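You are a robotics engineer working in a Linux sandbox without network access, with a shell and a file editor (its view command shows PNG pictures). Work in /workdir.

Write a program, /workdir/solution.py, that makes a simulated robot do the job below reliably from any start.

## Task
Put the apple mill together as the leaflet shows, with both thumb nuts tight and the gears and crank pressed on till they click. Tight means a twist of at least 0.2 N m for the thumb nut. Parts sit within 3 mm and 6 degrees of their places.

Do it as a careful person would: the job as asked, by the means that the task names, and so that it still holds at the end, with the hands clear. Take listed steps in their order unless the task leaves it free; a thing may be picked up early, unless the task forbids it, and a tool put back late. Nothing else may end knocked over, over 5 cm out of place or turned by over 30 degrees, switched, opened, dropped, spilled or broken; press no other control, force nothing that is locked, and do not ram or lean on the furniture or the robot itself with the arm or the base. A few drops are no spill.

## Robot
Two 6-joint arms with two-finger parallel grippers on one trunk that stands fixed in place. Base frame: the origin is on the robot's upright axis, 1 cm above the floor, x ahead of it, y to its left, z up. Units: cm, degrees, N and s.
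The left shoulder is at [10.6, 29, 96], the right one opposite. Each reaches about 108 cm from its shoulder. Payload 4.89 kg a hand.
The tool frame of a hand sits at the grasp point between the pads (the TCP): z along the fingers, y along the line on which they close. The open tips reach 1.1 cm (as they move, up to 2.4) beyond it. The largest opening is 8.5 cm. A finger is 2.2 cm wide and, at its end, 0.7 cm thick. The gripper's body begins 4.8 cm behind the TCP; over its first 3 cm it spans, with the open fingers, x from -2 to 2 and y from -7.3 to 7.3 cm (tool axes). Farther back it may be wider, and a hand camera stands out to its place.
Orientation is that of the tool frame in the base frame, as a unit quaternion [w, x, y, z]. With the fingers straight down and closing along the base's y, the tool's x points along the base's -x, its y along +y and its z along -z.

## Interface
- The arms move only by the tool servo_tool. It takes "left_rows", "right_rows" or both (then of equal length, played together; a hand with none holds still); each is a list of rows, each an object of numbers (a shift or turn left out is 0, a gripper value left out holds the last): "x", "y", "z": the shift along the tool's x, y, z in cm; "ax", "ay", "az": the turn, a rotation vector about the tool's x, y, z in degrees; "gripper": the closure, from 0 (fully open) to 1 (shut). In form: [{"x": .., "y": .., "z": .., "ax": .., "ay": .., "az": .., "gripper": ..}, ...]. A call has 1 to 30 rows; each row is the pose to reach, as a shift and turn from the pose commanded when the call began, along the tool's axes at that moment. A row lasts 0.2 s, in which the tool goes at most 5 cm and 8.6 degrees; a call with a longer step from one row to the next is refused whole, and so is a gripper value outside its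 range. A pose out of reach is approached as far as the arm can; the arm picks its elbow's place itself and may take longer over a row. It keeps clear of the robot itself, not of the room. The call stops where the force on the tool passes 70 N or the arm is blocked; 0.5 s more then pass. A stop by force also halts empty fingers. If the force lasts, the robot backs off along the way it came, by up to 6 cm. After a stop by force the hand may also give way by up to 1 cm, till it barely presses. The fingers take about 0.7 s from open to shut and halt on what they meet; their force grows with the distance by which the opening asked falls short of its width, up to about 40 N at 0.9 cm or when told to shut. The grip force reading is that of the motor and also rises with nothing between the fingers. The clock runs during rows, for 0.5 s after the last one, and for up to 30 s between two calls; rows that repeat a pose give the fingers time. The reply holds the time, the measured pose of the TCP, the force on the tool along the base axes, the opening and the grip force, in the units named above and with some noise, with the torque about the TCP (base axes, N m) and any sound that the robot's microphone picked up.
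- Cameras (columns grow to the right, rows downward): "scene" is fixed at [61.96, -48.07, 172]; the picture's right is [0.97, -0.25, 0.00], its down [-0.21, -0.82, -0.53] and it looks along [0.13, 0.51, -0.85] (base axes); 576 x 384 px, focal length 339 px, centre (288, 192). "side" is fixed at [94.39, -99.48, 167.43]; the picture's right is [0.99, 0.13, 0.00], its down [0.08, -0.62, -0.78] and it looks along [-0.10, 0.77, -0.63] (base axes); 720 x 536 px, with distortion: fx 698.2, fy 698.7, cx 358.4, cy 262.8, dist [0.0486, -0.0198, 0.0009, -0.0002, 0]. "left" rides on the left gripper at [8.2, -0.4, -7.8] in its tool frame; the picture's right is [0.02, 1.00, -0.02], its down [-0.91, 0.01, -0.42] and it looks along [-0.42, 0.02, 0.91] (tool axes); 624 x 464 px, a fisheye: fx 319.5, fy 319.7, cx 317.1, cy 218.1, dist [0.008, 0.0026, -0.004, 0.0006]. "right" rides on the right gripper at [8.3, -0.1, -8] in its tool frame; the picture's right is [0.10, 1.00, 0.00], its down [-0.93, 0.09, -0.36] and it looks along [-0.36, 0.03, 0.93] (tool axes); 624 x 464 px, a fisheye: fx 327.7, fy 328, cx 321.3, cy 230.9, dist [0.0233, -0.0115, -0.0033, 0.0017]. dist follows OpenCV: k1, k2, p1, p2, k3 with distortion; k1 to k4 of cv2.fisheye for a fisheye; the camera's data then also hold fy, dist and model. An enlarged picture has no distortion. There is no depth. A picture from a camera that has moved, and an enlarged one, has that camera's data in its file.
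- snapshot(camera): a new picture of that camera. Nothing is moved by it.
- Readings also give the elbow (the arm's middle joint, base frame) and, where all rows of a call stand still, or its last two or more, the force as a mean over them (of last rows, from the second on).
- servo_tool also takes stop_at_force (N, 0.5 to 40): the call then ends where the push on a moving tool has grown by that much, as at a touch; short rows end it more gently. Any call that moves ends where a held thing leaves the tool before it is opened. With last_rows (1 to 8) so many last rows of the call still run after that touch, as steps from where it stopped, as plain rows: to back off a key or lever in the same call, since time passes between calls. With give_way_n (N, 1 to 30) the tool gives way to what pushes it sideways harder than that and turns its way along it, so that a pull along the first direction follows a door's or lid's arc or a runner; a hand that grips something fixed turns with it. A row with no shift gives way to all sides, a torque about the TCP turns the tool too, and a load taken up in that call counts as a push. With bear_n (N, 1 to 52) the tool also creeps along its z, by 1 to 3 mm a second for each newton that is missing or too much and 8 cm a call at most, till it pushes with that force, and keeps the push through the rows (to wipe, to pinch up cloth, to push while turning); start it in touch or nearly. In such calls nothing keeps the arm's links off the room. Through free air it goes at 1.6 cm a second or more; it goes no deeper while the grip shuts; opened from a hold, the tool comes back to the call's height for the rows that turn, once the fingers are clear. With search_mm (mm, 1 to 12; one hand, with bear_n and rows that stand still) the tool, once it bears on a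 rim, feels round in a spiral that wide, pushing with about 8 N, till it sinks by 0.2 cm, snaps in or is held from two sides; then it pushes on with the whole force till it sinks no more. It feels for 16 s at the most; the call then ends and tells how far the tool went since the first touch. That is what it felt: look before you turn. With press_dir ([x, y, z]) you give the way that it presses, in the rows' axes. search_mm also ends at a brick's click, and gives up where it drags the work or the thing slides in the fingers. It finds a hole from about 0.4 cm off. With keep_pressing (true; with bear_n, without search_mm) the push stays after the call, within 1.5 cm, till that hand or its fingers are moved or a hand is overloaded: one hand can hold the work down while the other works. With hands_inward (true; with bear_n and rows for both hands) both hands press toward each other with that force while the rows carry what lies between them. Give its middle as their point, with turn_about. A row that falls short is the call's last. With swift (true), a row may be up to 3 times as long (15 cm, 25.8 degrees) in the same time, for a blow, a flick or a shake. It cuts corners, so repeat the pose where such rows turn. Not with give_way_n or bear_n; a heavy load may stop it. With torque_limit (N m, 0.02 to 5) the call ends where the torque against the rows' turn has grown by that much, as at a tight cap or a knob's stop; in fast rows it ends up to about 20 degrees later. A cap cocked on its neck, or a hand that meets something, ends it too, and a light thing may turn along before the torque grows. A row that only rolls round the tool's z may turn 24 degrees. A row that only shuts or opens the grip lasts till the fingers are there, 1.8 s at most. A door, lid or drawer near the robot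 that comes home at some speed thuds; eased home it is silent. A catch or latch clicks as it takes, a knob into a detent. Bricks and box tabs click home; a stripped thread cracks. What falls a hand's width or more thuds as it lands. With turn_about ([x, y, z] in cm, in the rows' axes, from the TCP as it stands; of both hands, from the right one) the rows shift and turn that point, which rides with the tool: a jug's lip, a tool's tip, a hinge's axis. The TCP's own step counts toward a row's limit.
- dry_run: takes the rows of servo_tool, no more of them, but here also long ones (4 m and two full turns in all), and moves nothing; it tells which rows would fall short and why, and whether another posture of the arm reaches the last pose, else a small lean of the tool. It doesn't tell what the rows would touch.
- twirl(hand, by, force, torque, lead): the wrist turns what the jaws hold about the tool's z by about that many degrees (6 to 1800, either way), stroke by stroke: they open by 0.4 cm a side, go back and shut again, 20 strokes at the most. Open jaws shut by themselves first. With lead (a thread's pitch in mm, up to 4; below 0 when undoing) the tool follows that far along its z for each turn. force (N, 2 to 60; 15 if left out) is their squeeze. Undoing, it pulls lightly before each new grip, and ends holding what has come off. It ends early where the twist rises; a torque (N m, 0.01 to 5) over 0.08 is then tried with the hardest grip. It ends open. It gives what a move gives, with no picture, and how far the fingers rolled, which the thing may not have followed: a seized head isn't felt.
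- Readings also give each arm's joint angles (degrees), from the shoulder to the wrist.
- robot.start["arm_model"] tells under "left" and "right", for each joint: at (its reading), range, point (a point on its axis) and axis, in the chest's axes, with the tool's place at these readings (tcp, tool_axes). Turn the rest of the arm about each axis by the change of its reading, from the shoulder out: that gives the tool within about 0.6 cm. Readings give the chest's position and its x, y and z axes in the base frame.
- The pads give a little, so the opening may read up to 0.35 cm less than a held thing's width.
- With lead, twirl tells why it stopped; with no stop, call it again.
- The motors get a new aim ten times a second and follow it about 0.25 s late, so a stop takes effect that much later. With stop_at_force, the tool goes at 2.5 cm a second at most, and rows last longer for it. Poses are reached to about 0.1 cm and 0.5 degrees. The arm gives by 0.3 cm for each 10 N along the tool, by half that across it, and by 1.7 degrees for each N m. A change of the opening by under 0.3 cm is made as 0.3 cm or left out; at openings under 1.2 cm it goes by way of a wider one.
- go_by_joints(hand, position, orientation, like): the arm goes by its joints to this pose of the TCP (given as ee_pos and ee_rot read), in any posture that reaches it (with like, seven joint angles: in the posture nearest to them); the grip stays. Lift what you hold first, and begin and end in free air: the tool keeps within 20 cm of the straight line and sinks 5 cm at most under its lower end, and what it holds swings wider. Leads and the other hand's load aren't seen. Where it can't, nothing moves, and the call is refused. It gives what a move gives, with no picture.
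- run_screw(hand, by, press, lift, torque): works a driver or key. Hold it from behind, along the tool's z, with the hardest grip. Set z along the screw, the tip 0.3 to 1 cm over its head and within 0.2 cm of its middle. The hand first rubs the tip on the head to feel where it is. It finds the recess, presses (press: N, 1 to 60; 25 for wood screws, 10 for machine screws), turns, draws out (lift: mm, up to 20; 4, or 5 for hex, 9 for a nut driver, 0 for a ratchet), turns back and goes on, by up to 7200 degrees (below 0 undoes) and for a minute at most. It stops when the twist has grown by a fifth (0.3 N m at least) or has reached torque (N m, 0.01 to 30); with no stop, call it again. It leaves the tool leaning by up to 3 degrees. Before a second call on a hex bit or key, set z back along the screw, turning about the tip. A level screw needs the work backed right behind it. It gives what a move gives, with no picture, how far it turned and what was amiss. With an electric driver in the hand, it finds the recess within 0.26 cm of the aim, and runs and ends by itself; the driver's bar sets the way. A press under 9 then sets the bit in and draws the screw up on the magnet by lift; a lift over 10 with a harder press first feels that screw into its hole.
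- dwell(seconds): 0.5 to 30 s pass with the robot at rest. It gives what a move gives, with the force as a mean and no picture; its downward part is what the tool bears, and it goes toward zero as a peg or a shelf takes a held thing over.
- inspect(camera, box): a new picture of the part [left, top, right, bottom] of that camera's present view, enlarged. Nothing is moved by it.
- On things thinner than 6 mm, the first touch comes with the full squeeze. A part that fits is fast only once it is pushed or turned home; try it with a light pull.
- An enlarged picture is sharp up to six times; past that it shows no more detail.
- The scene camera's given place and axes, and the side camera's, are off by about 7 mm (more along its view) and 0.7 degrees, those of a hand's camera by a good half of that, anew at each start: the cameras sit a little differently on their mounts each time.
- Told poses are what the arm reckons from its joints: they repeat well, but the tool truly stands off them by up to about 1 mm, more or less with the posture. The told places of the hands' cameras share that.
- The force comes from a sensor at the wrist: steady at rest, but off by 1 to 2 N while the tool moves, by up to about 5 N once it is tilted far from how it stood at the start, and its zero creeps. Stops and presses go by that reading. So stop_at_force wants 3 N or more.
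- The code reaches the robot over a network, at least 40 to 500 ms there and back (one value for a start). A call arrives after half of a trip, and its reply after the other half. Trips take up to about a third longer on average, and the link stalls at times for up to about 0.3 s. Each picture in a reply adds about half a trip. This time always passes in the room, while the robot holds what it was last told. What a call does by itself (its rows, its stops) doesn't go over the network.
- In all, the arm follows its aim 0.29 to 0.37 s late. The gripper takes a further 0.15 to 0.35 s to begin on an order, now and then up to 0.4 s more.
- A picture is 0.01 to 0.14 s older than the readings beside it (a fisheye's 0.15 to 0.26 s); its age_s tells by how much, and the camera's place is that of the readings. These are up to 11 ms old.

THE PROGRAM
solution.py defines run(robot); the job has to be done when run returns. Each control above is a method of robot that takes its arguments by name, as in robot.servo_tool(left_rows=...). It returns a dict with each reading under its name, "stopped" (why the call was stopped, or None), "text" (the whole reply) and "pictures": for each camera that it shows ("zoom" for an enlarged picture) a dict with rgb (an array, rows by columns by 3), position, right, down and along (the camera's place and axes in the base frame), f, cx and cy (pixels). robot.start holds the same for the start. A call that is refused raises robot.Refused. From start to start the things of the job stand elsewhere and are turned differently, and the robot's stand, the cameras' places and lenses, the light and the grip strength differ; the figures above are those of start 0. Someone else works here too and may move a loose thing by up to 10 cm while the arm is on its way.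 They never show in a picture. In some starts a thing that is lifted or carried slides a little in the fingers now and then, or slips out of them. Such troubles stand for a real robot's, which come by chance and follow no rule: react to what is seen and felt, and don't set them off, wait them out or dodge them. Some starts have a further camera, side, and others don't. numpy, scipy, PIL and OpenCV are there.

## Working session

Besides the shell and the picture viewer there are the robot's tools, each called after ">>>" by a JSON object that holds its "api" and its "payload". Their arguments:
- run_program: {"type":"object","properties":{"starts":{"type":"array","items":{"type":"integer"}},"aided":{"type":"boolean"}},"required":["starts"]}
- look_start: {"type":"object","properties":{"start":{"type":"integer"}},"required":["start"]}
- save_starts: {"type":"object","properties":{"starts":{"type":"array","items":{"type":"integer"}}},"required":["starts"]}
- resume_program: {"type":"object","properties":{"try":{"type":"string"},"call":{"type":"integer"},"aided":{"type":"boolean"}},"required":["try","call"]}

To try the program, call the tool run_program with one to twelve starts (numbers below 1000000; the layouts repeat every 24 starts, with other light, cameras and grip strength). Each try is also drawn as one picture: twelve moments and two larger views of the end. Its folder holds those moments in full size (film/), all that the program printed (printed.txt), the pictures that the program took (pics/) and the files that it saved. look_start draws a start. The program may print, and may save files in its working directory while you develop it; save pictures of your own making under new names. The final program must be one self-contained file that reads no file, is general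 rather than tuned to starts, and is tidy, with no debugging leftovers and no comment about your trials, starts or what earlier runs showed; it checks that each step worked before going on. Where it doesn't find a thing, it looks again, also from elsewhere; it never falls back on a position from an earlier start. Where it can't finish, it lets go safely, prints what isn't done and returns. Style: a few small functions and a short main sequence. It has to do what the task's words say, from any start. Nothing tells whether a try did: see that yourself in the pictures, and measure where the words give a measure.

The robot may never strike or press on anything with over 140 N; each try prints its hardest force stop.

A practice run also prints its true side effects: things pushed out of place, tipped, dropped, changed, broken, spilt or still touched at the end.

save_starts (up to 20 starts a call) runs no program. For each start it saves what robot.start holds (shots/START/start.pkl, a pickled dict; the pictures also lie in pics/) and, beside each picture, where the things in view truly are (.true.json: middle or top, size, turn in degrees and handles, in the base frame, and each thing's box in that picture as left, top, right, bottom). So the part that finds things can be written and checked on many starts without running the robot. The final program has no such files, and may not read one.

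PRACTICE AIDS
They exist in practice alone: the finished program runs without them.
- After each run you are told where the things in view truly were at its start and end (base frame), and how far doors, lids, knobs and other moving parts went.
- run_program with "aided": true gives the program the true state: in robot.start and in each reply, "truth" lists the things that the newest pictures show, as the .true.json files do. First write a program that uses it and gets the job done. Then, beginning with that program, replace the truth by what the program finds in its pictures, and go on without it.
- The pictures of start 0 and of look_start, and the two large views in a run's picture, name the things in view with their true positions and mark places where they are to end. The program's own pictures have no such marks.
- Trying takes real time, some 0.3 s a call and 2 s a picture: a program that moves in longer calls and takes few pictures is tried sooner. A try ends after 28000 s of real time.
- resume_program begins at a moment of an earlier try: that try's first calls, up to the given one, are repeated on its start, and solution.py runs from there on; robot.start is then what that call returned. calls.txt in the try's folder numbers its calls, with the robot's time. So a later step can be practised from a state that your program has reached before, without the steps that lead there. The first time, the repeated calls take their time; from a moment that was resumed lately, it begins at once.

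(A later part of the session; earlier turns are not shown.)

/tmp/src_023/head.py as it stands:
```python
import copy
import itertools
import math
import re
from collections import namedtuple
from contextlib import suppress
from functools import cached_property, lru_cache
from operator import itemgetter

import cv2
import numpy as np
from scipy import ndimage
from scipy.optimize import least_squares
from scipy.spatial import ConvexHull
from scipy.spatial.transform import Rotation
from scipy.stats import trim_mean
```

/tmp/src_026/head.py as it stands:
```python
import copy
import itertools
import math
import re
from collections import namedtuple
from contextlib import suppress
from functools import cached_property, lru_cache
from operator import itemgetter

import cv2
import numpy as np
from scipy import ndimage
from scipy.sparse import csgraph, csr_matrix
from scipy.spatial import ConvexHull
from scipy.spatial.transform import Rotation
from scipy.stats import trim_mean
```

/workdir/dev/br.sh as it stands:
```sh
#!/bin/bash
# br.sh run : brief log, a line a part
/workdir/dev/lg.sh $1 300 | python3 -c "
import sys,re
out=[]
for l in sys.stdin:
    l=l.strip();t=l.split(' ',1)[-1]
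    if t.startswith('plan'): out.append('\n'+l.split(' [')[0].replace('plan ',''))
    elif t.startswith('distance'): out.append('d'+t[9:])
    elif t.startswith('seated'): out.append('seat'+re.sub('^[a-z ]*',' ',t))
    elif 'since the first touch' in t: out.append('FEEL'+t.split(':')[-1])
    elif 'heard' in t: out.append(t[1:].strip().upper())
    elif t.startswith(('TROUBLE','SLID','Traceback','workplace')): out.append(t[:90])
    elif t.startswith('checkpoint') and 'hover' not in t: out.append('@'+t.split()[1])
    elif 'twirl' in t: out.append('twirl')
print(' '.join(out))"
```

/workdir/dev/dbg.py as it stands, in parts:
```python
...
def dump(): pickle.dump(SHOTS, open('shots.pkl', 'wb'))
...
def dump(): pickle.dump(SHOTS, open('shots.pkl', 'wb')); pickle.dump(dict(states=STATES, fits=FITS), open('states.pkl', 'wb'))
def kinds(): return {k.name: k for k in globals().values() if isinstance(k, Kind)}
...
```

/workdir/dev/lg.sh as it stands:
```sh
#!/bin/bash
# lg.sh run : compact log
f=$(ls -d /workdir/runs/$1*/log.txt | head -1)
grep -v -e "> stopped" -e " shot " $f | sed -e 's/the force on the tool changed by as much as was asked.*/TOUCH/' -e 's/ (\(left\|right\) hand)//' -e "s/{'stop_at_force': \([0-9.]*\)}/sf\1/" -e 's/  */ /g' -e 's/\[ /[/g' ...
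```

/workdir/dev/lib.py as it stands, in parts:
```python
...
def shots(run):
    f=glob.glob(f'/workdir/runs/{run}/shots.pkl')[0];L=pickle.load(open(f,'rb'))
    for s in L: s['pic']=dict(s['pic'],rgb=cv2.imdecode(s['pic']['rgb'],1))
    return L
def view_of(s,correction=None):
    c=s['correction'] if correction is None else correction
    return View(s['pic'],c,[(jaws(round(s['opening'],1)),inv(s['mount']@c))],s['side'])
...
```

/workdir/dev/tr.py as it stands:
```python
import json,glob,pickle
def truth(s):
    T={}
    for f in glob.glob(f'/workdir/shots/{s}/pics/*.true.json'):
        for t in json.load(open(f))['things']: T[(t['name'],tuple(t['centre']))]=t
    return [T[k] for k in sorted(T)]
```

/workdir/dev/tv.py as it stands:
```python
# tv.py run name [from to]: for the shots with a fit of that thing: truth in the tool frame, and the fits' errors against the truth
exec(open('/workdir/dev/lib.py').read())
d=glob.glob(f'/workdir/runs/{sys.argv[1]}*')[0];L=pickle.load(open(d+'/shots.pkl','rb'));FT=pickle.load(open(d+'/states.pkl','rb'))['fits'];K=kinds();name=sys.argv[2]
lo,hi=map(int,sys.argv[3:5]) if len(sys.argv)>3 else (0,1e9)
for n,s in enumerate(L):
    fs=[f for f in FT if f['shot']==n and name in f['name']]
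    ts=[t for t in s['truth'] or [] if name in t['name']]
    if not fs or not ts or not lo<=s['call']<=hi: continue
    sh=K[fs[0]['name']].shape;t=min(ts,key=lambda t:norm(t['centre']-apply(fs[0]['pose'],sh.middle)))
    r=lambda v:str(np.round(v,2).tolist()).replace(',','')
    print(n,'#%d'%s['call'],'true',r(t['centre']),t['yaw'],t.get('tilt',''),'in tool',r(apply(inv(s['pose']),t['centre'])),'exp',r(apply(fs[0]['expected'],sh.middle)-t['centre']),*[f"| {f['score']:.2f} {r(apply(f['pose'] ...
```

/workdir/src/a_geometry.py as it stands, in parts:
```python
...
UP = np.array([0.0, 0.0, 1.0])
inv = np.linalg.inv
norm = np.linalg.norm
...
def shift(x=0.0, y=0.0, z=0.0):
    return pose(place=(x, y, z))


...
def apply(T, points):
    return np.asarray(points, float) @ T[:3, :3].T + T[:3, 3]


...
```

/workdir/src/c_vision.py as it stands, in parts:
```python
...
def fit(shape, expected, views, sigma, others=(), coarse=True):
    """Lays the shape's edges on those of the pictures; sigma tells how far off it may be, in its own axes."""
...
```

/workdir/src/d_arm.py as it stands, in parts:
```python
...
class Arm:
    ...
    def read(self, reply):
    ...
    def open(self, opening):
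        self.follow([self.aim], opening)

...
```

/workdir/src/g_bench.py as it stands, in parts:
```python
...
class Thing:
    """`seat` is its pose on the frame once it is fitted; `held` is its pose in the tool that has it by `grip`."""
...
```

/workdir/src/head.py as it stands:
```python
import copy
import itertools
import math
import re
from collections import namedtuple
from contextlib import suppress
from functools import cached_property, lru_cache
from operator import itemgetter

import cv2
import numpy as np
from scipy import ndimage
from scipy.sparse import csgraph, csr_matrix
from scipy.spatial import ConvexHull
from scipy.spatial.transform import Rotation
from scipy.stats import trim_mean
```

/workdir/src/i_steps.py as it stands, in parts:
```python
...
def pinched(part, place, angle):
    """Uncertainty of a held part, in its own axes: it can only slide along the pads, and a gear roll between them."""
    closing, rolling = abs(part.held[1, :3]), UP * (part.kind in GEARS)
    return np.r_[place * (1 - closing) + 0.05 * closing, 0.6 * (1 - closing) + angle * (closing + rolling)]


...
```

>>> {"api": "run_program", "payload": {"starts": [56,57,59,78,77,74], "aided": true}}

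```text
start 56: the program ran to its end; ended at 1272 s after 419 calls; force stops 0; side effects: none; picture: runs/030_start56/film.png
truly, at the start (base frame, cm): mill frame middle [88.8, 19.9, 81.3], turned 96.0 degrees; pulp dish middle [59.9, 40.0, 76.4], turned -173.0 degrees; long roller middle [71.9, 42.1, 78.1], turned -163.0 degrees; short roller middle [80.9, 43.6, 78.1], turned -163.0 degrees; scraper board middle [58.8, 49.5, 78.5], turned -98.0 degrees; bearing bar middle [71.4, -22.2, 74.8], turned -157.0 degrees; scraper board middle [56.8, 57.3, 78.5], turned -101.0 degrees; bearing bar middle [94.3, -21.6, 74.8], turned -99.0 degrees; hopper middle [91.2, -4.0, 78.4], turned 31.0 degrees; finger guard middle [69.0, 68.5, 75.3], turned -176.0 degrees; large gear middle [83.5, -27.7, 75.6], turned -106.0 degrees; small gear middle [65.6, 18.8, 75.6], turned 32.0 degrees; crank middle [63.6, 0.6, 75.4], turned -6.0 degrees; thumb nut middle [75.7, -13.9, 75.2], turned -157.0 degrees; thumb nut middle [66.1, 26.0, 75.2], turned 162.0 degrees
truly, at the end (base frame, cm): mill frame middle [71.3, 1.5, 81.3], turned -179.0 degrees; pulp dish middle [71.4, 0.2, 77.8], turned 1.0 degrees; long roller middle [68.4, 1.8, 85.6], turned -179.0 degrees; short roller middle [74.2, 0.8, 85.6], turned -179.0 degrees; scraper board middle [64.7, 0.0, 86.5], turned -179.0 degrees; bearing bar middle [71.5, -6.9, 86.9], turned -179.0 degrees; scraper board middle [77.9, 0.4, 86.5], turned -179.0 degrees; bearing bar middle [71.2, 7.3, 86.9], turned -179.0 degrees; hopper middle [71.5, 0.2, 92.9], turned 1.0 degrees; finger guard middle [71.6, 0.1, 97.0], turned -179.0 degrees; large gear middle [68.3, 9.7, 85.6], turned 1.0 degrees; small gear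 middle [74.1, 9.8, 85.6], turned -179.0 degrees; crank middle [68.2, 14.0, 82.6], turned -179.0 degrees; thumb nut middle [71.4, -6.9, 88.5], turned 72.0 degrees; thumb nut middle [71.2, 7.3, 88.5], turned 165.0 degrees
The mill is put together.

start 57: the program ran to its end; ended at 1949 s after 752 calls; force stops 0; side effects: none; picture: runs/030_start57/film.png
truly, at the start (base frame, cm): mill frame middle [82.0, 15.7, 81.8], turned -81.0 degrees; pulp dish middle [70.6, 33.6, 77.0], turned -151.0 degrees; long roller middle [97.2, 39.1, 78.7], turned -47.0 degrees; short roller middle [91.9, 46.5, 78.7], turned -47.0 degrees; scraper board middle [66.8, 42.2, 79.1], turned -65.0 degrees; bearing bar middle [104.2, -28.6, 75.3], turned 156.0 degrees; scraper board middle [68.7, 50.5, 79.1], turned -86.0 degrees; bearing bar middle [101.6, -18.8, 75.3], turned 25.0 degrees; hopper middle [99.3, -3.7, 79.0], turned 22.0 degrees; finger guard middle [79.5, 65.6, 75.8], turned -62.0 degrees; large gear middle [87.7, -24.9, 76.1], turned 9.0 degrees; small gear middle [79.9, -8.0, 76.1], turned -57.0 degrees; crank middle [77.4, -33.9, 75.9], turned 49.0 degrees; thumb nut middle [65.1, 10.1, 75.7], turned -35.0 degrees; thumb nut middle [77.0, -17.3, 75.7], turned 73.0 degrees
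truly, at the end (base frame, cm): mill frame middle [79.1, 21.4, 81.8], turned -33.0 degrees; pulp dish middle [79.8, 22.4, 78.4], turned 147.0 degrees; long roller middle [81.3, 19.5, 86.2], turned 147.0 degrees; short roller middle [77.0, 23.5, 86.2], turned -33.0 degrees; scraper board middle [85.3, 18.8, 87.1], turned -33.0 degrees; bearing bar middle [75.9, 16.4, 87.5], turned 147.0 degrees; scraper board middle [74.2, 26.0, 87.1], turned -33.0 degrees; bearing bar middle [83.6, 28.4, 87.5], turned -32.0 degrees; hopper middle [79.7, 22.5, 93.5], turned -34.0 degrees; finger guard middle [79.7, 22.5, 97.5], turned 146.0 degrees; large gear middle [77.0, 12.8, 86.2], turned -33.0 degrees; small gear middle [72.2, 15.9, 86.2], turned 147.0 degrees; crank middle [74.6, 9.2, 83.2], turned -33.0 degrees; thumb nut middle [83.6, 28.4, 89.1], turned 20.0 degrees; thumb nut middle [75.9, 16.5, 89.1], turned -177.0 degrees
Mishap: the pulp dish doesn't go into its place.
Mishap: the long roller slipped out of the fingers.
Mishap: the fingers missed the thumb nut.
The mill is put together.

start 59: the program ran to its end; ended at 1496 s after 554 calls; force stops 0; side effects: none; picture: runs/030_start59/film.png
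truly, at the start (base frame, cm): mill frame middle [80.3, -8.4, 80.2], turned -81.0 degrees; pulp dish middle [68.5, 12.5, 75.3], turned -21.0 degrees; long roller middle [90.4, 25.4, 77.0], turned 127.0 degrees; short roller middle [95.0, 17.6, 77.0], turned 127.0 degrees; scraper board middle [72.6, 22.9, 77.4], turned -100.0 degrees; bearing bar middle [85.0, -44.8, 73.7], turned -23.0 degrees; scraper board middle [72.6, 31.6, 77.4], turned -109.0 degrees; bearing bar middle [66.1, -50.8, 73.7], turned -152.0 degrees; hopper middle [89.0, -27.8, 77.3], turned -162.0 degrees; finger guard middle [89.0, 42.3, 74.2], turned -17.0 degrees; large gear middle [63.4, -15.0, 74.5], turned -28.0 degrees; small gear middle [66.5, -27.4, 74.5], turned 4.0 degrees; crank middle [65.7, -32.9, 75.9], turned -97.0 degrees; thumb nut middle [91.8, -51.9, 74.1], turned 79.0 degrees; thumb nut middle [97.1, -16.0, 74.1], turned -19.0 degrees
truly, at the end (base frame, cm): mill frame middle [75.7, 0.0, 80.2], turned -29.0 degrees; pulp dish middle [76.3, 1.0, 76.7], turned -29.0 degrees; long roller middle [78.1, -1.7, 84.5], turned -29.0 degrees; short roller middle [73.6, 2.1, 84.5], turned -29.0 degrees; scraper board middle [70.5, 4.2, 85.4], turned 151.0 degrees; bearing bar middle [79.8, 7.3, 85.8], turned 151.0 degrees; scraper board middle [82.1, -2.1, 85.4], turned -29.0 degrees; bearing bar middle [72.9, -5.1, 85.8], turned 151.0 degrees; hopper middle [76.4, 1.0, 91.8], turned -28.0 degrees; finger guard middle [76.4, 0.9, 95.9], turned -28.0 degrees; large gear middle [74.3, -8.6, 84.5], turned 151.0 degrees; small gear middle [69.2, -5.9, 84.5], turned -30.0 degrees; crank middle [72.2, -12.5, 81.5], turned -29.0 degrees; thumb nut middle [72.9, -5.1, 87.4], turned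 61.0 degrees; thumb nut middle [79.7, 7.3, 87.4], turned -83.0 degrees
Mishap: the scraper board doesn't go into its place.
The mill is put together.

start 78: the program ran to its end; ended at 1394 s after 453 calls; force stops 0; side effects: none; picture: runs/030_start78/film.png
truly, at the start (base frame, cm): mill frame middle [82.3, -10.7, 80.4], turned -98.0 degrees; pulp dish middle [65.5, 4.1, 75.5], turned -85.0 degrees; long roller middle [72.8, -37.9, 77.2], turned -91.0 degrees; short roller middle [74.2, -28.9, 77.2], turned -91.0 degrees; scraper board middle [68.9, 15.8, 77.6], turned -80.0 degrees; bearing bar middle [55.7, -44.8, 73.8], turned -97.0 degrees; scraper board middle [66.7, 25.8, 77.6], turned -85.0 degrees; bearing bar middle [73.4, -56.4, 73.8], turned 42.0 degrees; hopper middle [89.6, 14.9, 77.5], turned 92.0 degrees; finger guard middle [84.2, 31.2, 74.3], turned -167.0 degrees; large gear middle [59.1, -23.3, 74.6], turned -43.0 degrees; small gear middle [74.3, 10.5, 74.6], turned 106.0 degrees; crank middle [64.5, -46.2, 76.1], turned -85.0 degrees; thumb nut middle [63.9, -7.7, 74.2], turned 38.0 degrees; thumb nut middle [61.2, -56.4, 74.2], turned -67.0 degrees; roller rest middle [74.6, -33.5, 75.3], turned -91.0 degrees
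truly, at the end (base frame, cm): mill frame middle [71.0, -5.0, 80.4], turned -24.0 degrees; pulp dish middle [71.6, -3.8, 76.9], turned -24.0 degrees; long roller middle [73.6, -6.5, 84.7], turned -24.0 degrees; short roller middle [68.8, -3.1, 84.7], turned -24.0 degrees; scraper board middle [77.6, -6.6, 85.6], turned -24.0 degrees; bearing bar middle [74.5, 2.6, 86.0], turned -24.0 degrees; scraper board middle [65.5, -1.2, 85.6], turned -24.0 degrees; bearing bar middle [68.7, -10.3, 86.0], turned -24.0 degrees; hopper middle [71.6, -4.0, 92.0], turned 156.0 degrees; finger guard middle [71.5, -4.0, 96.0], turned 156.0 degrees; large gear middle [70.3, -13.7, 84.7], turned 156.0 degrees; small gear middle [65.0, -11.4, 84.7], turned -21.0 degrees; crank middle [68.6, -17.7, 81.7], turned -24.0 degrees; thumb nut middle [68.6, -10.3, 87.6], turned 29.0 degrees; thumb nut middle [74.5, 2.6, 87.6], turned -17.0 degrees
Mishap: the fingers met something on their way to the hopper.
The mill is put together.

start 77: the program ran to its end; ended at 1384 s after 479 calls; force stops 0; side effects: none; picture: runs/030_start77/film.png
truly, at the start (base frame, cm): mill frame middle [79.4, -4.3, 80.5], turned -98.0 degrees; pulp dish middle [63.4, 20.0, 75.7], turned -90.0 degrees; long roller middle [91.3, 21.1, 77.4], turned 159.0 degrees; short roller middle [99.3, 16.8, 77.4], turned 159.0 degrees; scraper board middle [64.9, 30.5, 77.8], turned -96.0 degrees; bearing bar middle [94.0, -45.8, 74.0], turned -29.0 degrees; scraper board middle [66.3, 37.2, 77.8], turned -121.0 degrees; bearing bar middle [78.0, -40.5, 74.0], turned 8.0 degrees; hopper middle [81.2, -24.6, 77.7], turned -4.0 degrees; finger guard middle [85.3, 39.2, 74.5], turned -144.0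 degrees; large gear middle [59.6, -7.6, 74.8], turned -126.0 degrees; small gear middle [80.4, 22.6, 74.8], turned -12.0 degrees; crank middle [77.6, -45.5, 74.6], turned -130.0 degrees; thumb nut middle [65.4, -27.0, 74.4], turned -62.0 degrees; thumb nut middle [62.4, 5.8, 74.4], turned 107.0 degrees
truly, at the end (base frame, cm): mill frame middle [75.8, -15.6, 80.5], turned -30.0 degrees; pulp dish middle [76.3, -14.6, 77.1], turned -30.0 degrees; long roller middle [78.2, -17.4, 84.9], turned -30.0 degrees; short roller middle [73.7, -13.6, 84.9], turned -30.0 degrees; scraper board middle [82.2, -17.8, 85.8], turned -30.0 degrees; bearing bar middle [73.0, -20.6, 86.2], turned -30.0 degrees; scraper board middle [70.7, -11.3, 85.8], turned -30.0 degrees; bearing bar middle [80.0, -8.3, 86.2], turned -30.0 degrees; hopper middle [76.3, -14.5, 92.2], turned -29.0 degrees; finger guard middle [76.4, -14.5, 96.2], turned 151.0 degrees; large gear middle [74.3, -24.2, 84.9], turned 150.0 degrees; small gear middle [69.2, -21.4, 84.9], turned 150.0 degrees; crank middle [72.0, -27.9, 81.9], turned -30.0 degrees; thumb nut middle [72.9, -20.7, 87.8], turned -117.0 degrees; thumb nut middle [80.0, -8.3, 87.8], turned 146.0 degrees
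Mishap: the pulp dish slipped out of the fingers.
Mishap: the hopper slipped out of the fingers.
The mill is put together.

start 74: the program ran to its end; ended at 1252 s after 381 calls; force stops 0; side effects: none; picture: runs/030_start74/film.png
truly, at the start (base frame, cm): mill frame middle [86.9, -9.2, 81.2], turned -165.0 degrees; pulp dish middle [74.4, 9.9, 76.4], turned -102.0 degrees; long roller middle [77.1, -40.8, 78.1], turned -108.0 degrees; short roller middle [80.9, -32.6, 78.1], turned -108.0 degrees; scraper board middle [76.9, 18.9, 78.5], turned -101.0 degrees; bearing bar middle [71.2, -59.4, 74.7], turned -37.0 degrees; scraper board middle [74.7, 27.2, 78.5], turned -117.0 degrees; bearing bar middle [75.9, -47.8, 74.7], turned -13.0 degrees; hopper middle [92.8, 17.3, 78.4], turned 89.0 degrees; finger guard middle [84.7, 34.6, 75.2], turned 171.0 degrees; large gear middle [62.5, -20.1, 75.5], turned 61.0 degrees; small gear middle [62.0, -30.9, 75.5], turned -94.0 degrees; crank middle [56.0, -49.8, 75.3], turned 115.0 degrees; thumb nut middle [70.6, -4.3, 75.1], turned 171.0 degrees; thumb nut middle [65.0, -1.7, 75.1], turned 87.0 degrees; roller rest middle [80.0, -37.1, 76.2], turned -108.0 degrees
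truly, at the end (base frame, cm): mill frame middle [78.8, -15.2, 81.2], turned -180.0 degrees; pulp dish middle [78.9, -16.4, 77.8], turned -180.0 degrees; long roller middle [75.9, -14.8, 85.6], turned -180.0 degrees; short roller middle [81.7, -15.9, 85.6], turned -180.0 degrees; scraper board middle [72.2, -16.5, 86.5], turned 0.0 degrees; bearing bar middle [78.9, -23.5, 86.9], turned 0.0 degrees; scraper board middle [85.4, -16.4, 86.5], turned -180.0 degrees; bearing bar middle [78.8, -9.3, 86.9], turned 0.0 degrees; hopper middle [78.9, -16.5, 92.9], turned 0.0 degrees; finger guard middle [79.0, -16.5, 96.9], turned -179.0 degrees; large gear middle [75.9, -6.9, 85.6], turned -180.0 degrees; small gear middle [81.7, -6.9, 85.6], turned 0.0 degrees; crank middle [75.8, -2.5, 82.6], turned -180.0 degrees; thumb nut middle [78.8, -9.3, 88.5], turned 125.0 degrees; thumb nut middle [78.9, -23.5, 88.5], turned 94.0 degrees
The mill is put together.
```

```bash
cd /workdir; ls runs/030_start57 runs/030_start57/film | head -40; cat runs/030_start57/printed.txt | head -5 | cut -c1-200; for s in 57 59; do dev/br.sh 030_start$s | cut -c1-260; done
```

```text
runs/030_start57:
calls.txt
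film
film.png
log.txt
pics
printed.txt
shots.pkl
solution.py
states.pkl

runs/030_start57/film:
00_0s.png
01_44s.png
02_138s.png
03_212s.png
04_292s.png
05_412s.png
06_642s.png
07_882s.png
08_1095s.png
09_1296s.png
10_1669s.png
11_1949s.png
Mishap: the pulp dish doesn't go into its place.
Mishap: the long roller slipped out of the fingers.
Mishap: the fingers missed the thumb nut.
The mill is put together.
@34 
206 pulp dish right 3.4 direct SLID 
250 frame left .0 direct 
281 pulp dish right 3.7 direct d.67 d.68 d.69 d.69 d.68 d.7 d.71 d.69 d.66 d.69 d.68 d.71 d.7 d.65 d.69 d.8 d.67 d.72 d.68 d.72 d.75 d.69 d.69 d.69 d.66 d.66 d.68 d.68 d.7 d.68 d.69 d.65 d.68 d.71 d.66 d.68 d.74 d.71 d.65 d.7 d.71 d.73 d.69 d.65 d.69 d.64 d.69
783 pulp dish right 4.7 direct d.4 d.41 d.09 d.05 seat .57 [-.05 -.07 .01 .01 .42 -.48] @346 
836 long roller left .4 direct TROUBLE the long roller slipped out of the fingers @388 
929 long roller left .5 direct SLID d.03 d.02 seat .58 [.07 0 -.06 .92 -.02 .21] @403 
962 short roller left 3.3 direct d.09 d.09 seat .62 [.06 .05 -.07 .81 .01 -.04] @418 
995 scraper board left 1.2 direct d.08 d.08 seat .7 [-.25 .02 -.02 .05 1.71 -.03] @433 
1029 scraper board left 1.1 direct d.01 d.03 seat .74 [.08 .02 -.01 -.12 -.4 -.12] @448 
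1062 bearing bar right 4.8 direct d-.03 d.02 seat .79 [.06 -.06 0 -1.21 -.04 .03] @466 
1113 bearing bar right 10.8 stopover 
1146 bearing bar left 2.4 direct d.1 d.09 seat .8 [.02 .03 .05 -.04 -.05 .25] @496 
1193 thumb nut right 7.6 stopover TROUBLE the fingers missed the thumb nut @534 
1277 thumb nut left .6 direct d.77 d.81 d.75 twirl twirl twirl seat .72 [-.04 .05 .04 -.03 -.51 -.01] @558 
1593 thumb nut left 1.4 direct d.79 d.78 d.73 twirl twirl twirl seat .75 [-.06 -.02 . .28 0 .02] @583 
1905 small gear right 5.3 direct d.15 d.16 HEARD: SNAP seat .63 [.01 . .01 .27 -.28 .08] @614 
1995 large gear right 5.9 direct d.09 d.11 HEARD: SNAP seat .52 [.01 .09 -.13 -.62 .23 -1.12] @645 
2093 crank right 21.1 stopover 
2124 crank right 6.6 direct d1.7 FEEL [.29, -.07, .08] d.1 HEARD: SNAP seat .67 [.03 .07 .09 .09 -.6 -2.03] @691 
2250 hopper left 1.6 direct SLID d2.19 d2.24 d2.25 d.95 d.95 d.91 d.18 d.18 d.17 d.13 seat .77 [. -.05 .05 -.15 .04 .04] @726 
2320 finger guard left .0 direct d1.37 FEEL [.19, -.07, -1.08] d.19 FEEL [-.23, .29, .01] d.18 seat .94 [-.01 .02 .1 -.12 .66 -.18] @751
@34 
195 pulp dish right .0 direct 
240 frame left .0 direct 
271 pulp dish right .0 direct d-.04 d-.02 seat .61 [-.01 .04 -.04 -.68 -.15 -.09] @85 
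310 long roller left .0 direct d.0 d.01 seat .63 [.01 . -.02 -.75 .01 .12] @102 
346 short roller left 3.5 direct d-.06 d-.04 seat .65 [-.03 -.03 -.02 -1. -.01 -.28] @118 
379 scraper board left 1.2 direct d1.7 FEEL [-.29, -.1, -.02] d1.71 FEEL [.14, -.22, -.02] d1.69 SLID d5.15 d5.17 d5.21 d5.23 d5.14 d5.19 d5.23 d5.18 d5.18 d1.07 d1.07 d1.08 d1.1 d1.06 d1.11 d1.06 d1.08 d1.06 d1.05 d1.1 d1.09 d1.07 d1.07 d1.08 d1.06 d1.08 d1.0
775 scraper board left 1.2 direct d-.05 d-.06 seat .61 [.07 . .01 .1 -.36 -.09] @292 
812 scraper board right 2.0 direct d-.05 d-.07 seat .62 [-.14 0 -.01 -.04 .82 .09] @309 
855 bearing bar right 2.4 direct d.13 d.11 seat .81 [0 0 .07 . -.01 0] @324 
891 bearing bar right 2.7 direct d-.05 d-.03 seat .82 [.04 0 -.01 -.01 -.07 -.25] @340 
933 thumb nut right .6 direct d.57 d.57 d.52 twirl twirl twirl seat .66 [.05 -.08 -.04 .11 .55 .] @365 
1242 hopper right .6 direct 
1266 thumb nut right 8.8 stopover 
1293 thumb nut left .6 direct d.77 d.77 d.7 twirl twirl twirl seat .71 [.02 . . .24 -.24 0] @416 
1560 small gear right 5.3 direct d.12 d.09 HEARD: SNAP seat .66 [.02 .02 .01 .1 -.6 -.12] @445 
1642 large gear right 5.9 direct d.1 d.13 HEARD: SNAP seat .54 [.04 .06 -.09 .08 -.76 -1.07] @476 
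1735 crank right 8.1 direct d.11 d.1 HEARD: SNAP seat .67 [.04 .09 .11 -.85 -.07 .36] @513 
1833 hopper right .6 direct d-.03 d-.06 seat .78 [-.06 .01 -.08 .26 .08 .03] @534 
1875 finger guard left .0 direct d1.07 FEEL [.1, -.17, .01] d-.03 seat .93 [.07 -.01 .07 .1 .57 .12] @552
```

```bash
cd /workdir && dev/lg.sh 030_start57 150 | awk '/plan pulp dish/{c++} c==2' | head -26; python3 dev/tv.py 030_start57 "pulp dish" 60 346 | head -12;python3 dev/tv.py 030_start57 "frame" 60 346 | head -4; echo; dev/lg.sh 030_start59 150 | awk '/plan scraper/{c++} c==1' | head -26; python3 dev/tv.py 030_start59 "scraper" 118 250 | head -12; python3 dev/tv.py 030_start59 "frame" 118 250 | head -10
```

```text
 281 plan pulp dish right 3.7 direct [78.72 20.73 76.12] tool z [.07 .16 -.98] [.1 .14 -.98]
 285 #63 l 26 at [40.15 68.05 113.01] err [-.14 -.07 -.01 -.24 .27 -.13] F [.5 .3 .7] M [-.04 .06 .0] w 2.56 
 288 #64 r 25 at [92.47 -42.74 88.34] err [.04 .04 .13 -.3 .12 .13] F [.4 .1 -.4] M [.02 .07 .02] w 1.89 
 290 fit pulp dish .55 353 [.04 -.01 -.02 -.01 .02 -.18]
 291 #66 r 3 at [92.74 -42.08 84.47] err [.04 .02 .03 -.33 .13 .11] F [.3 -.4 .] M [.05 .08 .02] w 1.89 
 292 #67 r 11 sf6 at [93.16 -41.35 79.53] err [.07 -.06 .05 .22 .09 -.09] F [.9 .4 .2] M [-.06 .14 -.01] w 1.89 
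 294 #68 r 1 at [93.16 -41.35 79.52] err [.04 -.04 .05 .14 .19 -.09] F [.8 .4 .1] M [-.08 .2 .02] w .29 
 295 #69 r 7 sf16 at [93.1 -41.37 82.52] err [.08 .01 .03 -.05 .06 -.07] F [.4 .6 -2.2] M [-.07 .16 -.01] w .29 
 301 #70 r 24 at [73.18 22.68 93.81] err [-.08 .01 .09 -.02 -.03 .24] F [.2 -.2 -2.2] M [.06 .1 -.01] w .29 
 302 fit pulp dish .4 238 [.03 .03 .02 .35 .22 -.23]
 302 fit pulp dish .45 239 [.02 -.01 -.27 2.34 .02 -.31]
 302 fit frame .72 612 [-.1 0 .02 -.06 0 -.04]
 307 #72 r 25 sf6 at [73.14 22.62 82.05] err [-.01 -.09 .05 -.13 -.14 .2] F [1.1 . -1.7] M [.01 .25 .02] w .29 
 309 fit pulp dish .09 9 [. 0 . .01 .02 .04]
 309 fit pulp dish .53 9 [0 .35 -.35 .24 -.07 -.08]
 309 fit frame .76 288 [.03 .05 .03 -.03 -.03 .14]
 309 hover off [-.08 .03 -.11 -.01 -.08 -.32]
 310 #74 r 2 sf6 at [73.19 22.74 82.07] err [-.09 -.02 .07 -.14 -.17 .34] F [.9 -.1 -2.] M [.04 .23 .02] w .29 
 311 fit pulp dish .0 10 [. 0 . . . .]
 311 fit pulp dish .59 8 [. .12 -.36 2.05 -.04 -.01]
 311 fit frame .78 280 [-.01 -.02 . 0 -.01 .02]
 311 hover off [-.04 -.07 -.06 -.02 -.09 -.32]
 312 #76 r 2 sf6 at [73.1 22.64 82.15] err [.01 -.02 -.02 .02 -.08 -.07] F [.6 .1 -2.2] M [.01 .17 .04] w .29 
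 313 fit pulp dish .0 12 [0 . 0 0 0 -.01]
 313 fit pulp dish .53 12 [0 .44 -.35 -.23 -.08 -.1]
 313 fit frame .75 292 [.01 .01 .01 -.02 .08 -.02]
21 #65 true [98.9 -42.0 77.0] 156.0 0 in tool [-1.4 -5.57 11.68] exp [0.07 -0.06 0.01] | 0.55 [0.04 -0.04 -0.02]
22 #71 true [78.7 20.8 90.8] 144.0 4 in tool [-1.21 -5.59 3.24] exp [0.03 0.0 0.45] | 0.40 [-0.02 0.02 0.46] | 0.45 [0.06 0.1 0.17]
23 #73 true [78.7 20.7 79.1] 144.0 4 in tool [-1.17 -5.6 3.16] exp [0.05 0.05 0.38] | 0.09 [0.05 0.06 0.38] | 0.53 [-0.15 -0.23 0.03]
24 #75 true [78.7 20.8 79.1] 144.0 4 in tool [-1.17 -5.6 3.21] exp [0.05 0.04 0.43] | 0.00 [0.05 0.05 0.43] | 0.59 [0.03 0.01 0.07]
25 #77 true [78.7 20.8 79.2] 144.0 4 in tool [-1.24 -5.6 3.22] exp [0.0 -0.01 0.43] | 0.00 [0.0 -0.01 0.43] | 0.53 [-0.26 -0.38 0.08]
26 #139 true [78.8 20.8 78.7] 144.0 4 in tool [-1.26 -5.58 3.24] exp [0.01 -0.04 0.44] | 0.00 [0.01 -0.04 0.44] | 0.00 [0.01 -0.04 0.44]
27 #143 true [78.8 20.7 91.0] 144.0 4 in tool [-1.16 -5.59 3.18] exp [0.07 0.06 0.39] | 0.40 [0.02 0.06 0.42] | 0.48 [0.15 0.22 -0.04]
28 #145 true [78.7 20.7 79.2] 144.0 4 in tool [-1.2 -5.6 3.16] exp [0.03 0.03 0.37] | 0.28 [0.03 0.01 0.37] | 0.70 [-0.06 -0.11 0.02]
29 #147 true [78.7 20.7 79.2] 144.0 4 in tool [-1.19 -5.6 3.17] exp [0.03 0.04 0.39] | 0.27 [0.03 0.02 0.39] | 0.76 [-0.06 -0.1 0.03]
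30 #149 true [78.7 20.8 79.2] 144.0 4 in tool [-1.21 -5.66 3.2] exp [-0.02 0.06 0.41] | 0.00 [-0.02 0.06 0.41] | 0.62 [-0.41 -0.51 0.05]
31 #211 true [78.8 20.7 78.7] 144.0 4 in tool [-1.18 -5.65 3.22] exp [-0.0 0.07 0.43] | 0.00 [-0.0 0.07 0.43] | 0.00 [-0.0 0.07 0.43]
32 #215 true [78.8 20.7 91.0] 144.0 4 in tool [-1.2 -5.63 3.17] exp [0.01 0.05 0.38] | 0.39 [-0.03 0.05 0.41] | 0.48 [0.1 0.21 -0.05]
20 #62 true [77.9 19.8 81.8] -36.0 0 in tool [0.25 5.83 14.49] exp [0.41 -0.01 0.05] | 0.77 [0.09 -0.08 0.02]
22 #71 true [77.9 19.8 81.8] -36.0 0 in tool [1.56 -5.54 11.9] exp [0.09 -0.08 0.02] | 0.72 [0.01 -0.01 0.04]
23 #73 true [77.9 19.8 81.8] -36.0 0 in tool [-0.45 -5.49 0.3] exp [0.01 -0.01 0.04] | 0.76 [0.07 0.01 0.07]
24 #75 true [77.9 19.8 81.8] -36.0 0 in tool [-0.37 -5.54 0.34] exp [0.07 0.01 0.07] | 0.78 [0.04 0.01 0.07]

 379 plan scraper board left 1.2 direct [69.07 1.78 81.12] tool z [. . -1.] [. . -1.]
 383 #119 l 22 at [72.66 31.66 90.23] err [-.03 .03 .06 .19 .2 .27] F [.1 -.2 -.5] M [.03 .0 .0] w 2.58 
 385 fit scraper board .71 163 [-.04 .04 .01 -.01 -.05 .07]
 385 #121 l 3 at [72.71 31.65 86.26] err [-.04 -.02 .04 .12 .07 -.13] F [.3 -.1 -.3] M [.02 .05 .0] w 2.58 
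 387 #122 l 11 sf6 at [72.74 31.66 81.23] err [-.06 . .07 .12 .07 -.13] F [. -.8 .1] M [.11 .0 .0] w 2.58 
 388 #123 l 1 at [72.74 31.66 81.23] err [-.04 . .04 . .09 -.13] F [-.1 -.8 .2] M [.15 .02 -.02] w .99 
 390 #124 l 7 sf16 at [72.76 31.67 84.26] err [-.06 .02 .01 .12 .07 -.13] F [.4 -.4 -1.1] M [.06 .08 -.01] w .99 
 394 #125 l 18 at [69.13 1.82 96.39] err [-.03 -.02 -.04 .08 .19 .05] F [.3 .2 -1.5] M [-.03 .07 -.02] w .99 
 395 fit scraper board .48 70 [-.03 -.01 0 .03 -.17 -.08]
 395 fit scraper board .58 68 [-.01 -.16 -.28 -.99 .57 .12]
 395 fit frame .78 645 [-.06 .06 . -.14 -.01 -.16]
 397 #127 l 7 sf6 at [69.16 1.94 93.75] err [-.02 -.06 0 .06 .05 -.11] F [-.2 -.6 -.8] M [.07 -.03 .01] w .99 
 398 fit scraper board .46 70 [-.01 -.03 -.01 .05 -.29 -.04]
 398 fit scraper board .46 69 [-.01 .26 .04 -1.29 -.37 .05]
 398 fit frame .78 616 [. -.02 .03 -.06 -.01 .02]
 398 hover off [.01 .01 -.01 -.03 .1 .11]
 398 checkpoint 128 hover scraper board
 403 #129 l 25 sf6 at [69.13 1.93 90.98] err [. -.04 -2. .07 -.26 -.09] F [.2 -.5 .] M [.03 .04 -.01] w .99 stopped in row 18: TOUCH
 403 distance 1.7
 436 #130 l 3 {'bear_n': 8, 'search_mm': 3, 'press_dir': [.0029453153089879277, .0012049740519707525, .9999949365648149]} at [68.86 1.84 90.95] err F 
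 436 > the left tool went since the first touch: [-.29, -.1, -.02]
 437 #131 l 2 at [68.86 1.84 90.95] err [0 0 . . . .] F [3. -1.8 5.5] M [-.16 -.05 .22] w .99 
 438 fit scraper board .4 67 [-.01 . 0 -.01 -.24 .03]
 438 fit scraper board .46 64 [-.01 -.09 -.09 1.09 -.29 .11]
 438 fit frame .8 515 [-.16 -.19 -.02 -.01 -.01 -.26]
 438 distance 1.71
38 #120 true [72.6 31.6 77.4] -109.0 0 in tool [-0.02 -0.07 12.85] exp [0.02 0.05 0.03] | 0.71 [0.08 0.08 0.03]
39 #126 true [69.1 1.7 90.8] -28.0 0 in tool [0.13 -0.06 5.56] exp [-0.01 0.1 1.76] | 0.48 [-0.05 0.11 1.75] | 0.58 [-0.02 0.01 1.47]
40 #128 true [69.1 1.8 88.2] -28.0 0 in tool [0.13 -0.05 5.57] exp [-0.01 0.09 1.77] | 0.46 [-0.05 0.08 1.77] | 0.46 [0.13 0.43 1.81]
41 #132 true [68.8 1.7 85.4] -28.0 0 in tool [0.13 0.02 5.57] exp [0.04 0.06 1.78] | 0.40 [0.02 0.08 1.77] | 0.46 [-0.07 -0.07 1.69]
42 #135 true [68.8 1.8 90.8] -28.0 0 in tool [0.05 -0.01 5.54] exp [-0.01 0.01 1.74] | 0.43 [0.0 -0.01 1.73] | 0.52 [-0.09 -0.19 1.4]
43 #137 true [68.7 1.8 88.2] -28.0 0 in tool [0.1 0.02 5.56] exp [0.04 0.03 1.76] | 0.47 [-0.02 0.02 1.75] | 0.52 [-0.13 -0.2 1.72]
44 #141 true [68.8 1.6 85.4] -27.0 1 in tool [0.17 0.01 5.56] exp [0.06 0.09 1.76] | 0.32 [0.07 0.09 1.76] | 0.47 [-0.1 -0.11 2.16]
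45 #144 true [68.7 1.6 90.8] -27.0 1 in tool [0.11 0.04 5.52] exp [0.07 0.03 1.72] | 0.38 [0.09 0.01 1.71] | 0.59 [-0.05 -0.24 1.12]
46 #146 true [68.7 1.9 89.6] -27.0 0 in tool [0.05 -0.0 5.51] exp [-0.13 -0.27 1.11] | 0.57 [-0.14 -0.28 1.11] | 0.51 [-0.09 -0.19 1.04]
47 #148 true [68.7 1.9 89.6] -27.0 0 in tool [0.12 0.07 5.51] exp [-0.03 -0.24 1.12] | 0.57 [-0.03 -0.24 1.11] | 0.55 [-0.04 -0.25 1.11]
48 #150 true [68.8 1.9 89.5] -27.0 1 in tool [0.09 0.01 5.53] exp [-0.11 -0.25 1.13] | 0.61 [-0.13 -0.23 1.11] | 0.65 [-0.12 -0.22 1.07]
49 #237 true [68.7 1.6 85.7] -27.0 1 in tool [0.12 -0.02 5.47] exp [-0.11 -0.2 1.07] | 0.43 [-0.11 -0.21 1.06] | 0.52 [-0.11 -0.06 0.95]
37 #118 true [74.3 -2.4 80.2] -28.0 0 in tool [-1.22 -1.35 14.65] exp [0.0 -0.03 0.03] | 0.71 [0.02 -0.01 0.02]
39 #126 true [74.3 -2.4 80.2] -28.0 0 in tool [1.28 -6.59 16.15] exp [0.02 -0.01 0.02] | 0.78 [-0.0 0.08 0.02]
40 #128 true [74.3 -2.4 80.2] -28.0 0 in tool [1.37 -6.63 13.56] exp [-0.0 0.08 0.02] | 0.78 [-0.01 0.07 0.06]
41 #132 true [74.1 -2.5 80.2] -28.0 0 in tool [1.26 -6.6 10.84] exp [0.19 0.17 0.06] | 0.80 [-0.04 0.08 0.04]
42 #135 true [74.0 -2.4 80.2] -28.0 0 in tool [1.24 -6.56 16.15] exp [0.06 -0.02 0.04] | 0.78 [-0.06 0.03 0.05]
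43 #137 true [74.0 -2.4 80.2] -28.0 0 in tool [1.29 -6.63 13.57] exp [-0.06 0.03 0.05] | 0.79 [-0.05 0.02 0.05]
44 #141 true [74.1 -2.4 80.2] -27.0 0 in tool [1.27 -6.54 10.76] exp [-0.15 0.02 0.05] | 0.79 [-0.01 0.05 0.04]
45 #144 true [74.0 -2.5 80.2] -27.0 0 in tool [1.27 -6.59 16.1] exp [0.09 0.15 0.04] | 0.78 [-0.04 0.03 0.05]
46 #146 true [74.0 -2.5 80.2] -27.0 0 in tool [1.51 -6.7 14.94] exp [-0.04 0.03 0.05] | 0.78 [-0.05 0.04 0.05]
47 #148 true [74.0 -2.5 80.2] -27.0 0 in tool [1.61 -6.62 14.94] exp [-0.05 0.04 0.05] | 0.77 [-0.03 -0.0 0.08]
```

```bash
cd /workdir && cat > dev/inhand2.py <<'EOF'
exec(open('/workdir/dev/lib.py').read())
K=kinds();CASES=[]
for d in sorted(sum((glob.glob(f'/workdir/runs/{a}*') for a in sys.argv[1:]),[])):
    L=pickle.load(open(d+'/shots.pkl','rb'));S=pickle.load(open(d+'/states.pkl','rb'));FT=S['fits']
    for i,(a,b) in enumerate(zip(FT,FT[1:])):
        s=L[a['shot']]
        if a['shot']!=b['shot'] or a['name']!=b['name'] or not np.allclose(a['expected'],b['expected']): continue
        sh=K[a['name']].shape;m=lambda T:apply(T,sh.middle)
        if norm(m(a['expected'])-s['pose'][:3,3])>7.5 or a['name']=='frame': continue
        ts=[t for t in s['truth'] or [] if a['name'] in t['name']]
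        if not ts: continue
        t=min(ts,key=lambda t:norm(t['centre']-m(a['expected'])));c=np.array(t['centre'])
        if norm(c-m(a['expected']))>4: continue
        st=S['states'][max(k for k in S['states'] if k<=s['call'])]
        fr=[f['pose'] for f in FT[:i+3] if f['name']=='frame' and f['score']>.45];F=fr[-1] if fr else [x[1] for x in st['things'] if x[0]=='frame'][0]
        others=[('frame',F)]+[(x[0],F@x[2]) for x in st['things'] if x[2] is not None]
        CASES.append(dict(run=d.split('/')[-1],n=a['shot'],shot=s,name=a['name'],expected=a['expected'],centre=c,tilt=t.get('tilt'),others=others))
pickle.dump(CASES,open('/tmp/cases.pkl','wb'));last=None;print(len(CASES))
for c in CASES:
    e=c['centre']-apply(c['expected'],K[c['name']].shape.middle)
    if norm(e)>.3 and last!=(c['run'],c['name'],c['n']-1): print(c['run'],c['n'],c['name'],e,'tool',e@c['shot']['pose'][:3,:3],c['tilt'])
    if norm(e)>.3: last=(c['run'],c['name'],c['n'])
EOF
python3 dev/inhand2.py 022 023 024 025 026 029 030
```

```text
902
022_start10 41 pulp dish [-0.09 -0.03 -0.73] tool [-0.04 -0.09  0.73] 0
022_start10 56 scraper board [-0.03  0.01 -0.45] tool [ 0.09 -0.03  0.44] 1
023_start0 52 bearing bar [-1.96  0.01 -1.33] tool [0.62 1.96 1.18] 12
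023_start2 89 thumb nut [-0.3  -0.14  0.22] tool [ 0.35 -0.06 -0.2 ] 4
026_start5 31 long roller [ 0.11 -0.02 -0.32] tool [-0.04 -0.02  0.34] 90
026_start5 46 scraper board [ 0.02 -0.02 -0.35] tool [ 0.13 -0.03  0.33] 1
026_start6 34 long roller [-0.03 -0.04 -0.34] tool [0.05 0.01 0.34] 90
026_start6 56 bearing bar [-0.12  0.02 -0.31] tool [ 0.12 -0.03  0.31] 0
026_start6 116 thumb nut [-0.1  -0.13  0.37] tool [ 0.16  0.04 -0.37] 90
026_start7 92 thumb nut [-0.23 -0.09  0.2 ] tool [ 0.21 -0.08 -0.23] 1
029_start1 59 scraper board [-0.02 -0.05 -0.34] tool [0.05 0.   0.34] 0
029_start3 68 large gear [0.03 0.29 0.19] tool [-0.03 -0.05 -0.35] 90
029_start3 71 large gear [0.03 0.29 0.17] tool [-0.04 -0.05 -0.33] 90
029_start7 49 short roller [ 0.21 -0.14 -0.21] tool [0.09 0.02 0.31] 90
029_start7 51 short roller [ 0.24 -0.13 -0.16] tool [ 0.08 -0.03  0.3 ] 90
029_start7 53 short roller [ 0.25 -0.07 -0.18] tool [ 0.02 -0.01  0.31] 90
030_start56 36 long roller [-0.1  -0.09 -0.3 ] tool [-0.08 -0.3   0.1 ] 89
030_start56 76 small gear [-0.07  0.    0.32] tool [ 0.2   0.07 -0.25] 90
030_start56 78 small gear [-0.1   0.    0.29] tool [ 0.18  0.1  -0.22] 90
030_start56 94 crank [-0.12 -1.15 -0.74] tool [ 0.06 -0.14  1.36] 110
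030_start56 98 crank [-0.1  -0.08 -0.31] tool [ 0.13 -0.11  0.29] 90
030_start57 17 pulp dish [-0.01  0.01 -0.38] tool [-0.12 -0.02  0.36] 2
030_start57 22 pulp dish [-0.03 -0.   -0.45] tool [0.09 0.02 0.44] 4
030_start59 17 pulp dish [-0.01 -0.   -0.4 ] tool [ 0.   -0.01  0.4 ] 0
030_start59 39 scraper board [ 0.01 -0.1  -1.76] tool [ 0.08 -0.06  1.76] 0
030_start77 42 long roller [ 0.07  0.   -0.36] tool [-0.04  0.04  0.36] 91
030_start77 77 thumb nut [-0.31 -0.05  0.22] tool [ 0.3  -0.05 -0.23] 1
030_start77 132 finger guard [ 0.04 -0.02 -0.3 ] tool [0.06 0.01 0.29] 1
```

```bash
cd /workdir && cat > /tmp/t4.py <<'EOF'
exec(open('/workdir/dev/lib.py').read())
K=kinds();C=pickle.load(open('/tmp/cases.pkl','rb'));out=[]
for c in C[int(sys.argv[1])::2]:
    k=K[c['name']];p=Thing(k,c['expected']);p.held=inv(c['shot']['pose'])@p.pose;v=view_of(c['shot']);O=[(K[n].shape,T) for n,T in c['others']]
    err=lambda T:norm(c['centre']-apply(T,k.shape.middle))
    still=fit(k.shape,p.pose,[v],pinched(p,.08,.5),O,False);slid=fit(k.shape,p.pose,[v],pinched(p,.5,5),O)
    y=c['shot']['pose'][:3,1];down=y*y[2]-UP
    sag=max((fit(k.shape,shift(*down*d)@p.pose,[v],pinched(p,.12,2.5),O,False) for d in np.arange(.3,2,.25)),key=evidence)
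    out.append((c['run'],c['n'],c['name'],err(p.pose),[(f.score,f.count,err(f.pose)) for f in (still,slid,sag)]))
pickle.dump(out,open(f'/tmp/sag{sys.argv[1]}.pkl','wb'))
EOF
(python3 /tmp/t4.py 0 & python3 /tmp/t4.py 1; wait); cat > /tmp/t5.py <<'EOF'
import pickle,math
R=sorted(pickle.load(open('/tmp/sag0.pkl','rb'))+pickle.load(open('/tmp/sag1.pkl','rb')))
for run,n,name,e,(a,b,c) in R:
    g=lambda f:(f[0]-a[0])*math.sqrt(f[1])*(f[1]>40)
    if e>.3 and a[1]>30 or g(c)>1.0: print(run[:3]+run[9:],n,name[:9],f'{e:.2f} n{a[1]} {a[0]:.2f} | slid g{g(b):.1f} e{b[2]:.2f} | sag g{g(c):.1f} n{c[1]} e{c[2]:.2f}','BAD' if c[2]>e+.1 and g(c)>1 else '')
EOF
python3 /tmp/t5.py > /tmp/o1.txt; wc -l /tmp/o1.txt; grep -c BAD /tmp/o1.txt; head -90 /tmp/o1.txt
```

```text
0 /tmp/o1.txt
0Traceback (most recent call last):
  File "/tmp/t4.py", line 6, in <module>
    still=fit(k.shape,p.pose,[v],pinched(p,.08,.5),O,False);slid=fit(k.shape,p.pose,[v],pinched(p,.5,5),O)
  File "/workdir/src/c_vision.py", line 156, in fit
    scan = Scan(view, edges, T)
  File "/workdir/src/c_vision.py", line 92, in __init__
    strips = [cv2.remap(view.image, np.float32(lines + k * along[:, None]), None, cv2.INTER_LINEAR,
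              ~~~~~~~~~^^^^^^^^^^^^^^^^^^^^^^^^^^^^^^^^^^^^^^^^^^^^^^^^^^^^^^^^^^^^^^^^^^^^^^^^^^^^
                        borderMode=cv2.BORDER_REPLICATE) for k in (-2, -1, 0, 1, 2)]
                        ^^^^^^^^^^^^^^^^^^^^^^^^^^^^^^^^
cv2.error: OpenCV(4.12.0) /io/opencv/modules/imgproc/src/imgwarp.cpp:1713: error: (-215:Assertion failed) dst.cols < SHRT_MAX && dst.rows < SHRT_MAX && src.cols < SHRT_MAX && src.rows < SHRT_MAX in function 'remap'

Traceback (most recent call last):
  File "/tmp/t4.py", line 6, in <module>
    still=fit(k.shape,p.pose,[v],pinched(p,.08,.5),O,False);slid=fit(k.shape,p.pose,[v],pinched(p,.5,5),O)
  File "/workdir/src/c_vision.py", line 156, in fit
    scan = Scan(view, edges, T)
  File "/workdir/src/c_vision.py", line 92, in __init__
    strips = [cv2.remap(view.image, np.float32(lines + k * along[:, None]), None, cv2.INTER_LINEAR,
              ~~~~~~~~~^^^^^^^^^^^^^^^^^^^^^^^^^^^^^^^^^^^^^^^^^^^^^^^^^^^^^^^^^^^^^^^^^^^^^^^^^^^^
cv2.error: OpenCV(4.12.0) /io/opencv/modules/imgproc/src/imgwarp.cpp:1713: error: (-215:Assertion failed) dst.cols < SHRT_MAX && dst.rows < SHRT_MAX && src.cols < SHRT_MAX && src.rows < SHRT_MAX in function 'remap'

Traceback (most recent call last):
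  File "/tmp/t5.py", line 2, in <module>
    R=sorted(pickle.load(open('/tmp/sag0.pkl','rb'))+pickle.load(open('/tmp/sag1.pkl','rb')))
                         ~~~~^^^^^^^^^^^^^^^^^^^^^^
FileNotFoundError: [Errno 2] No such file or directory: '/tmp/sag0.pkl'
```

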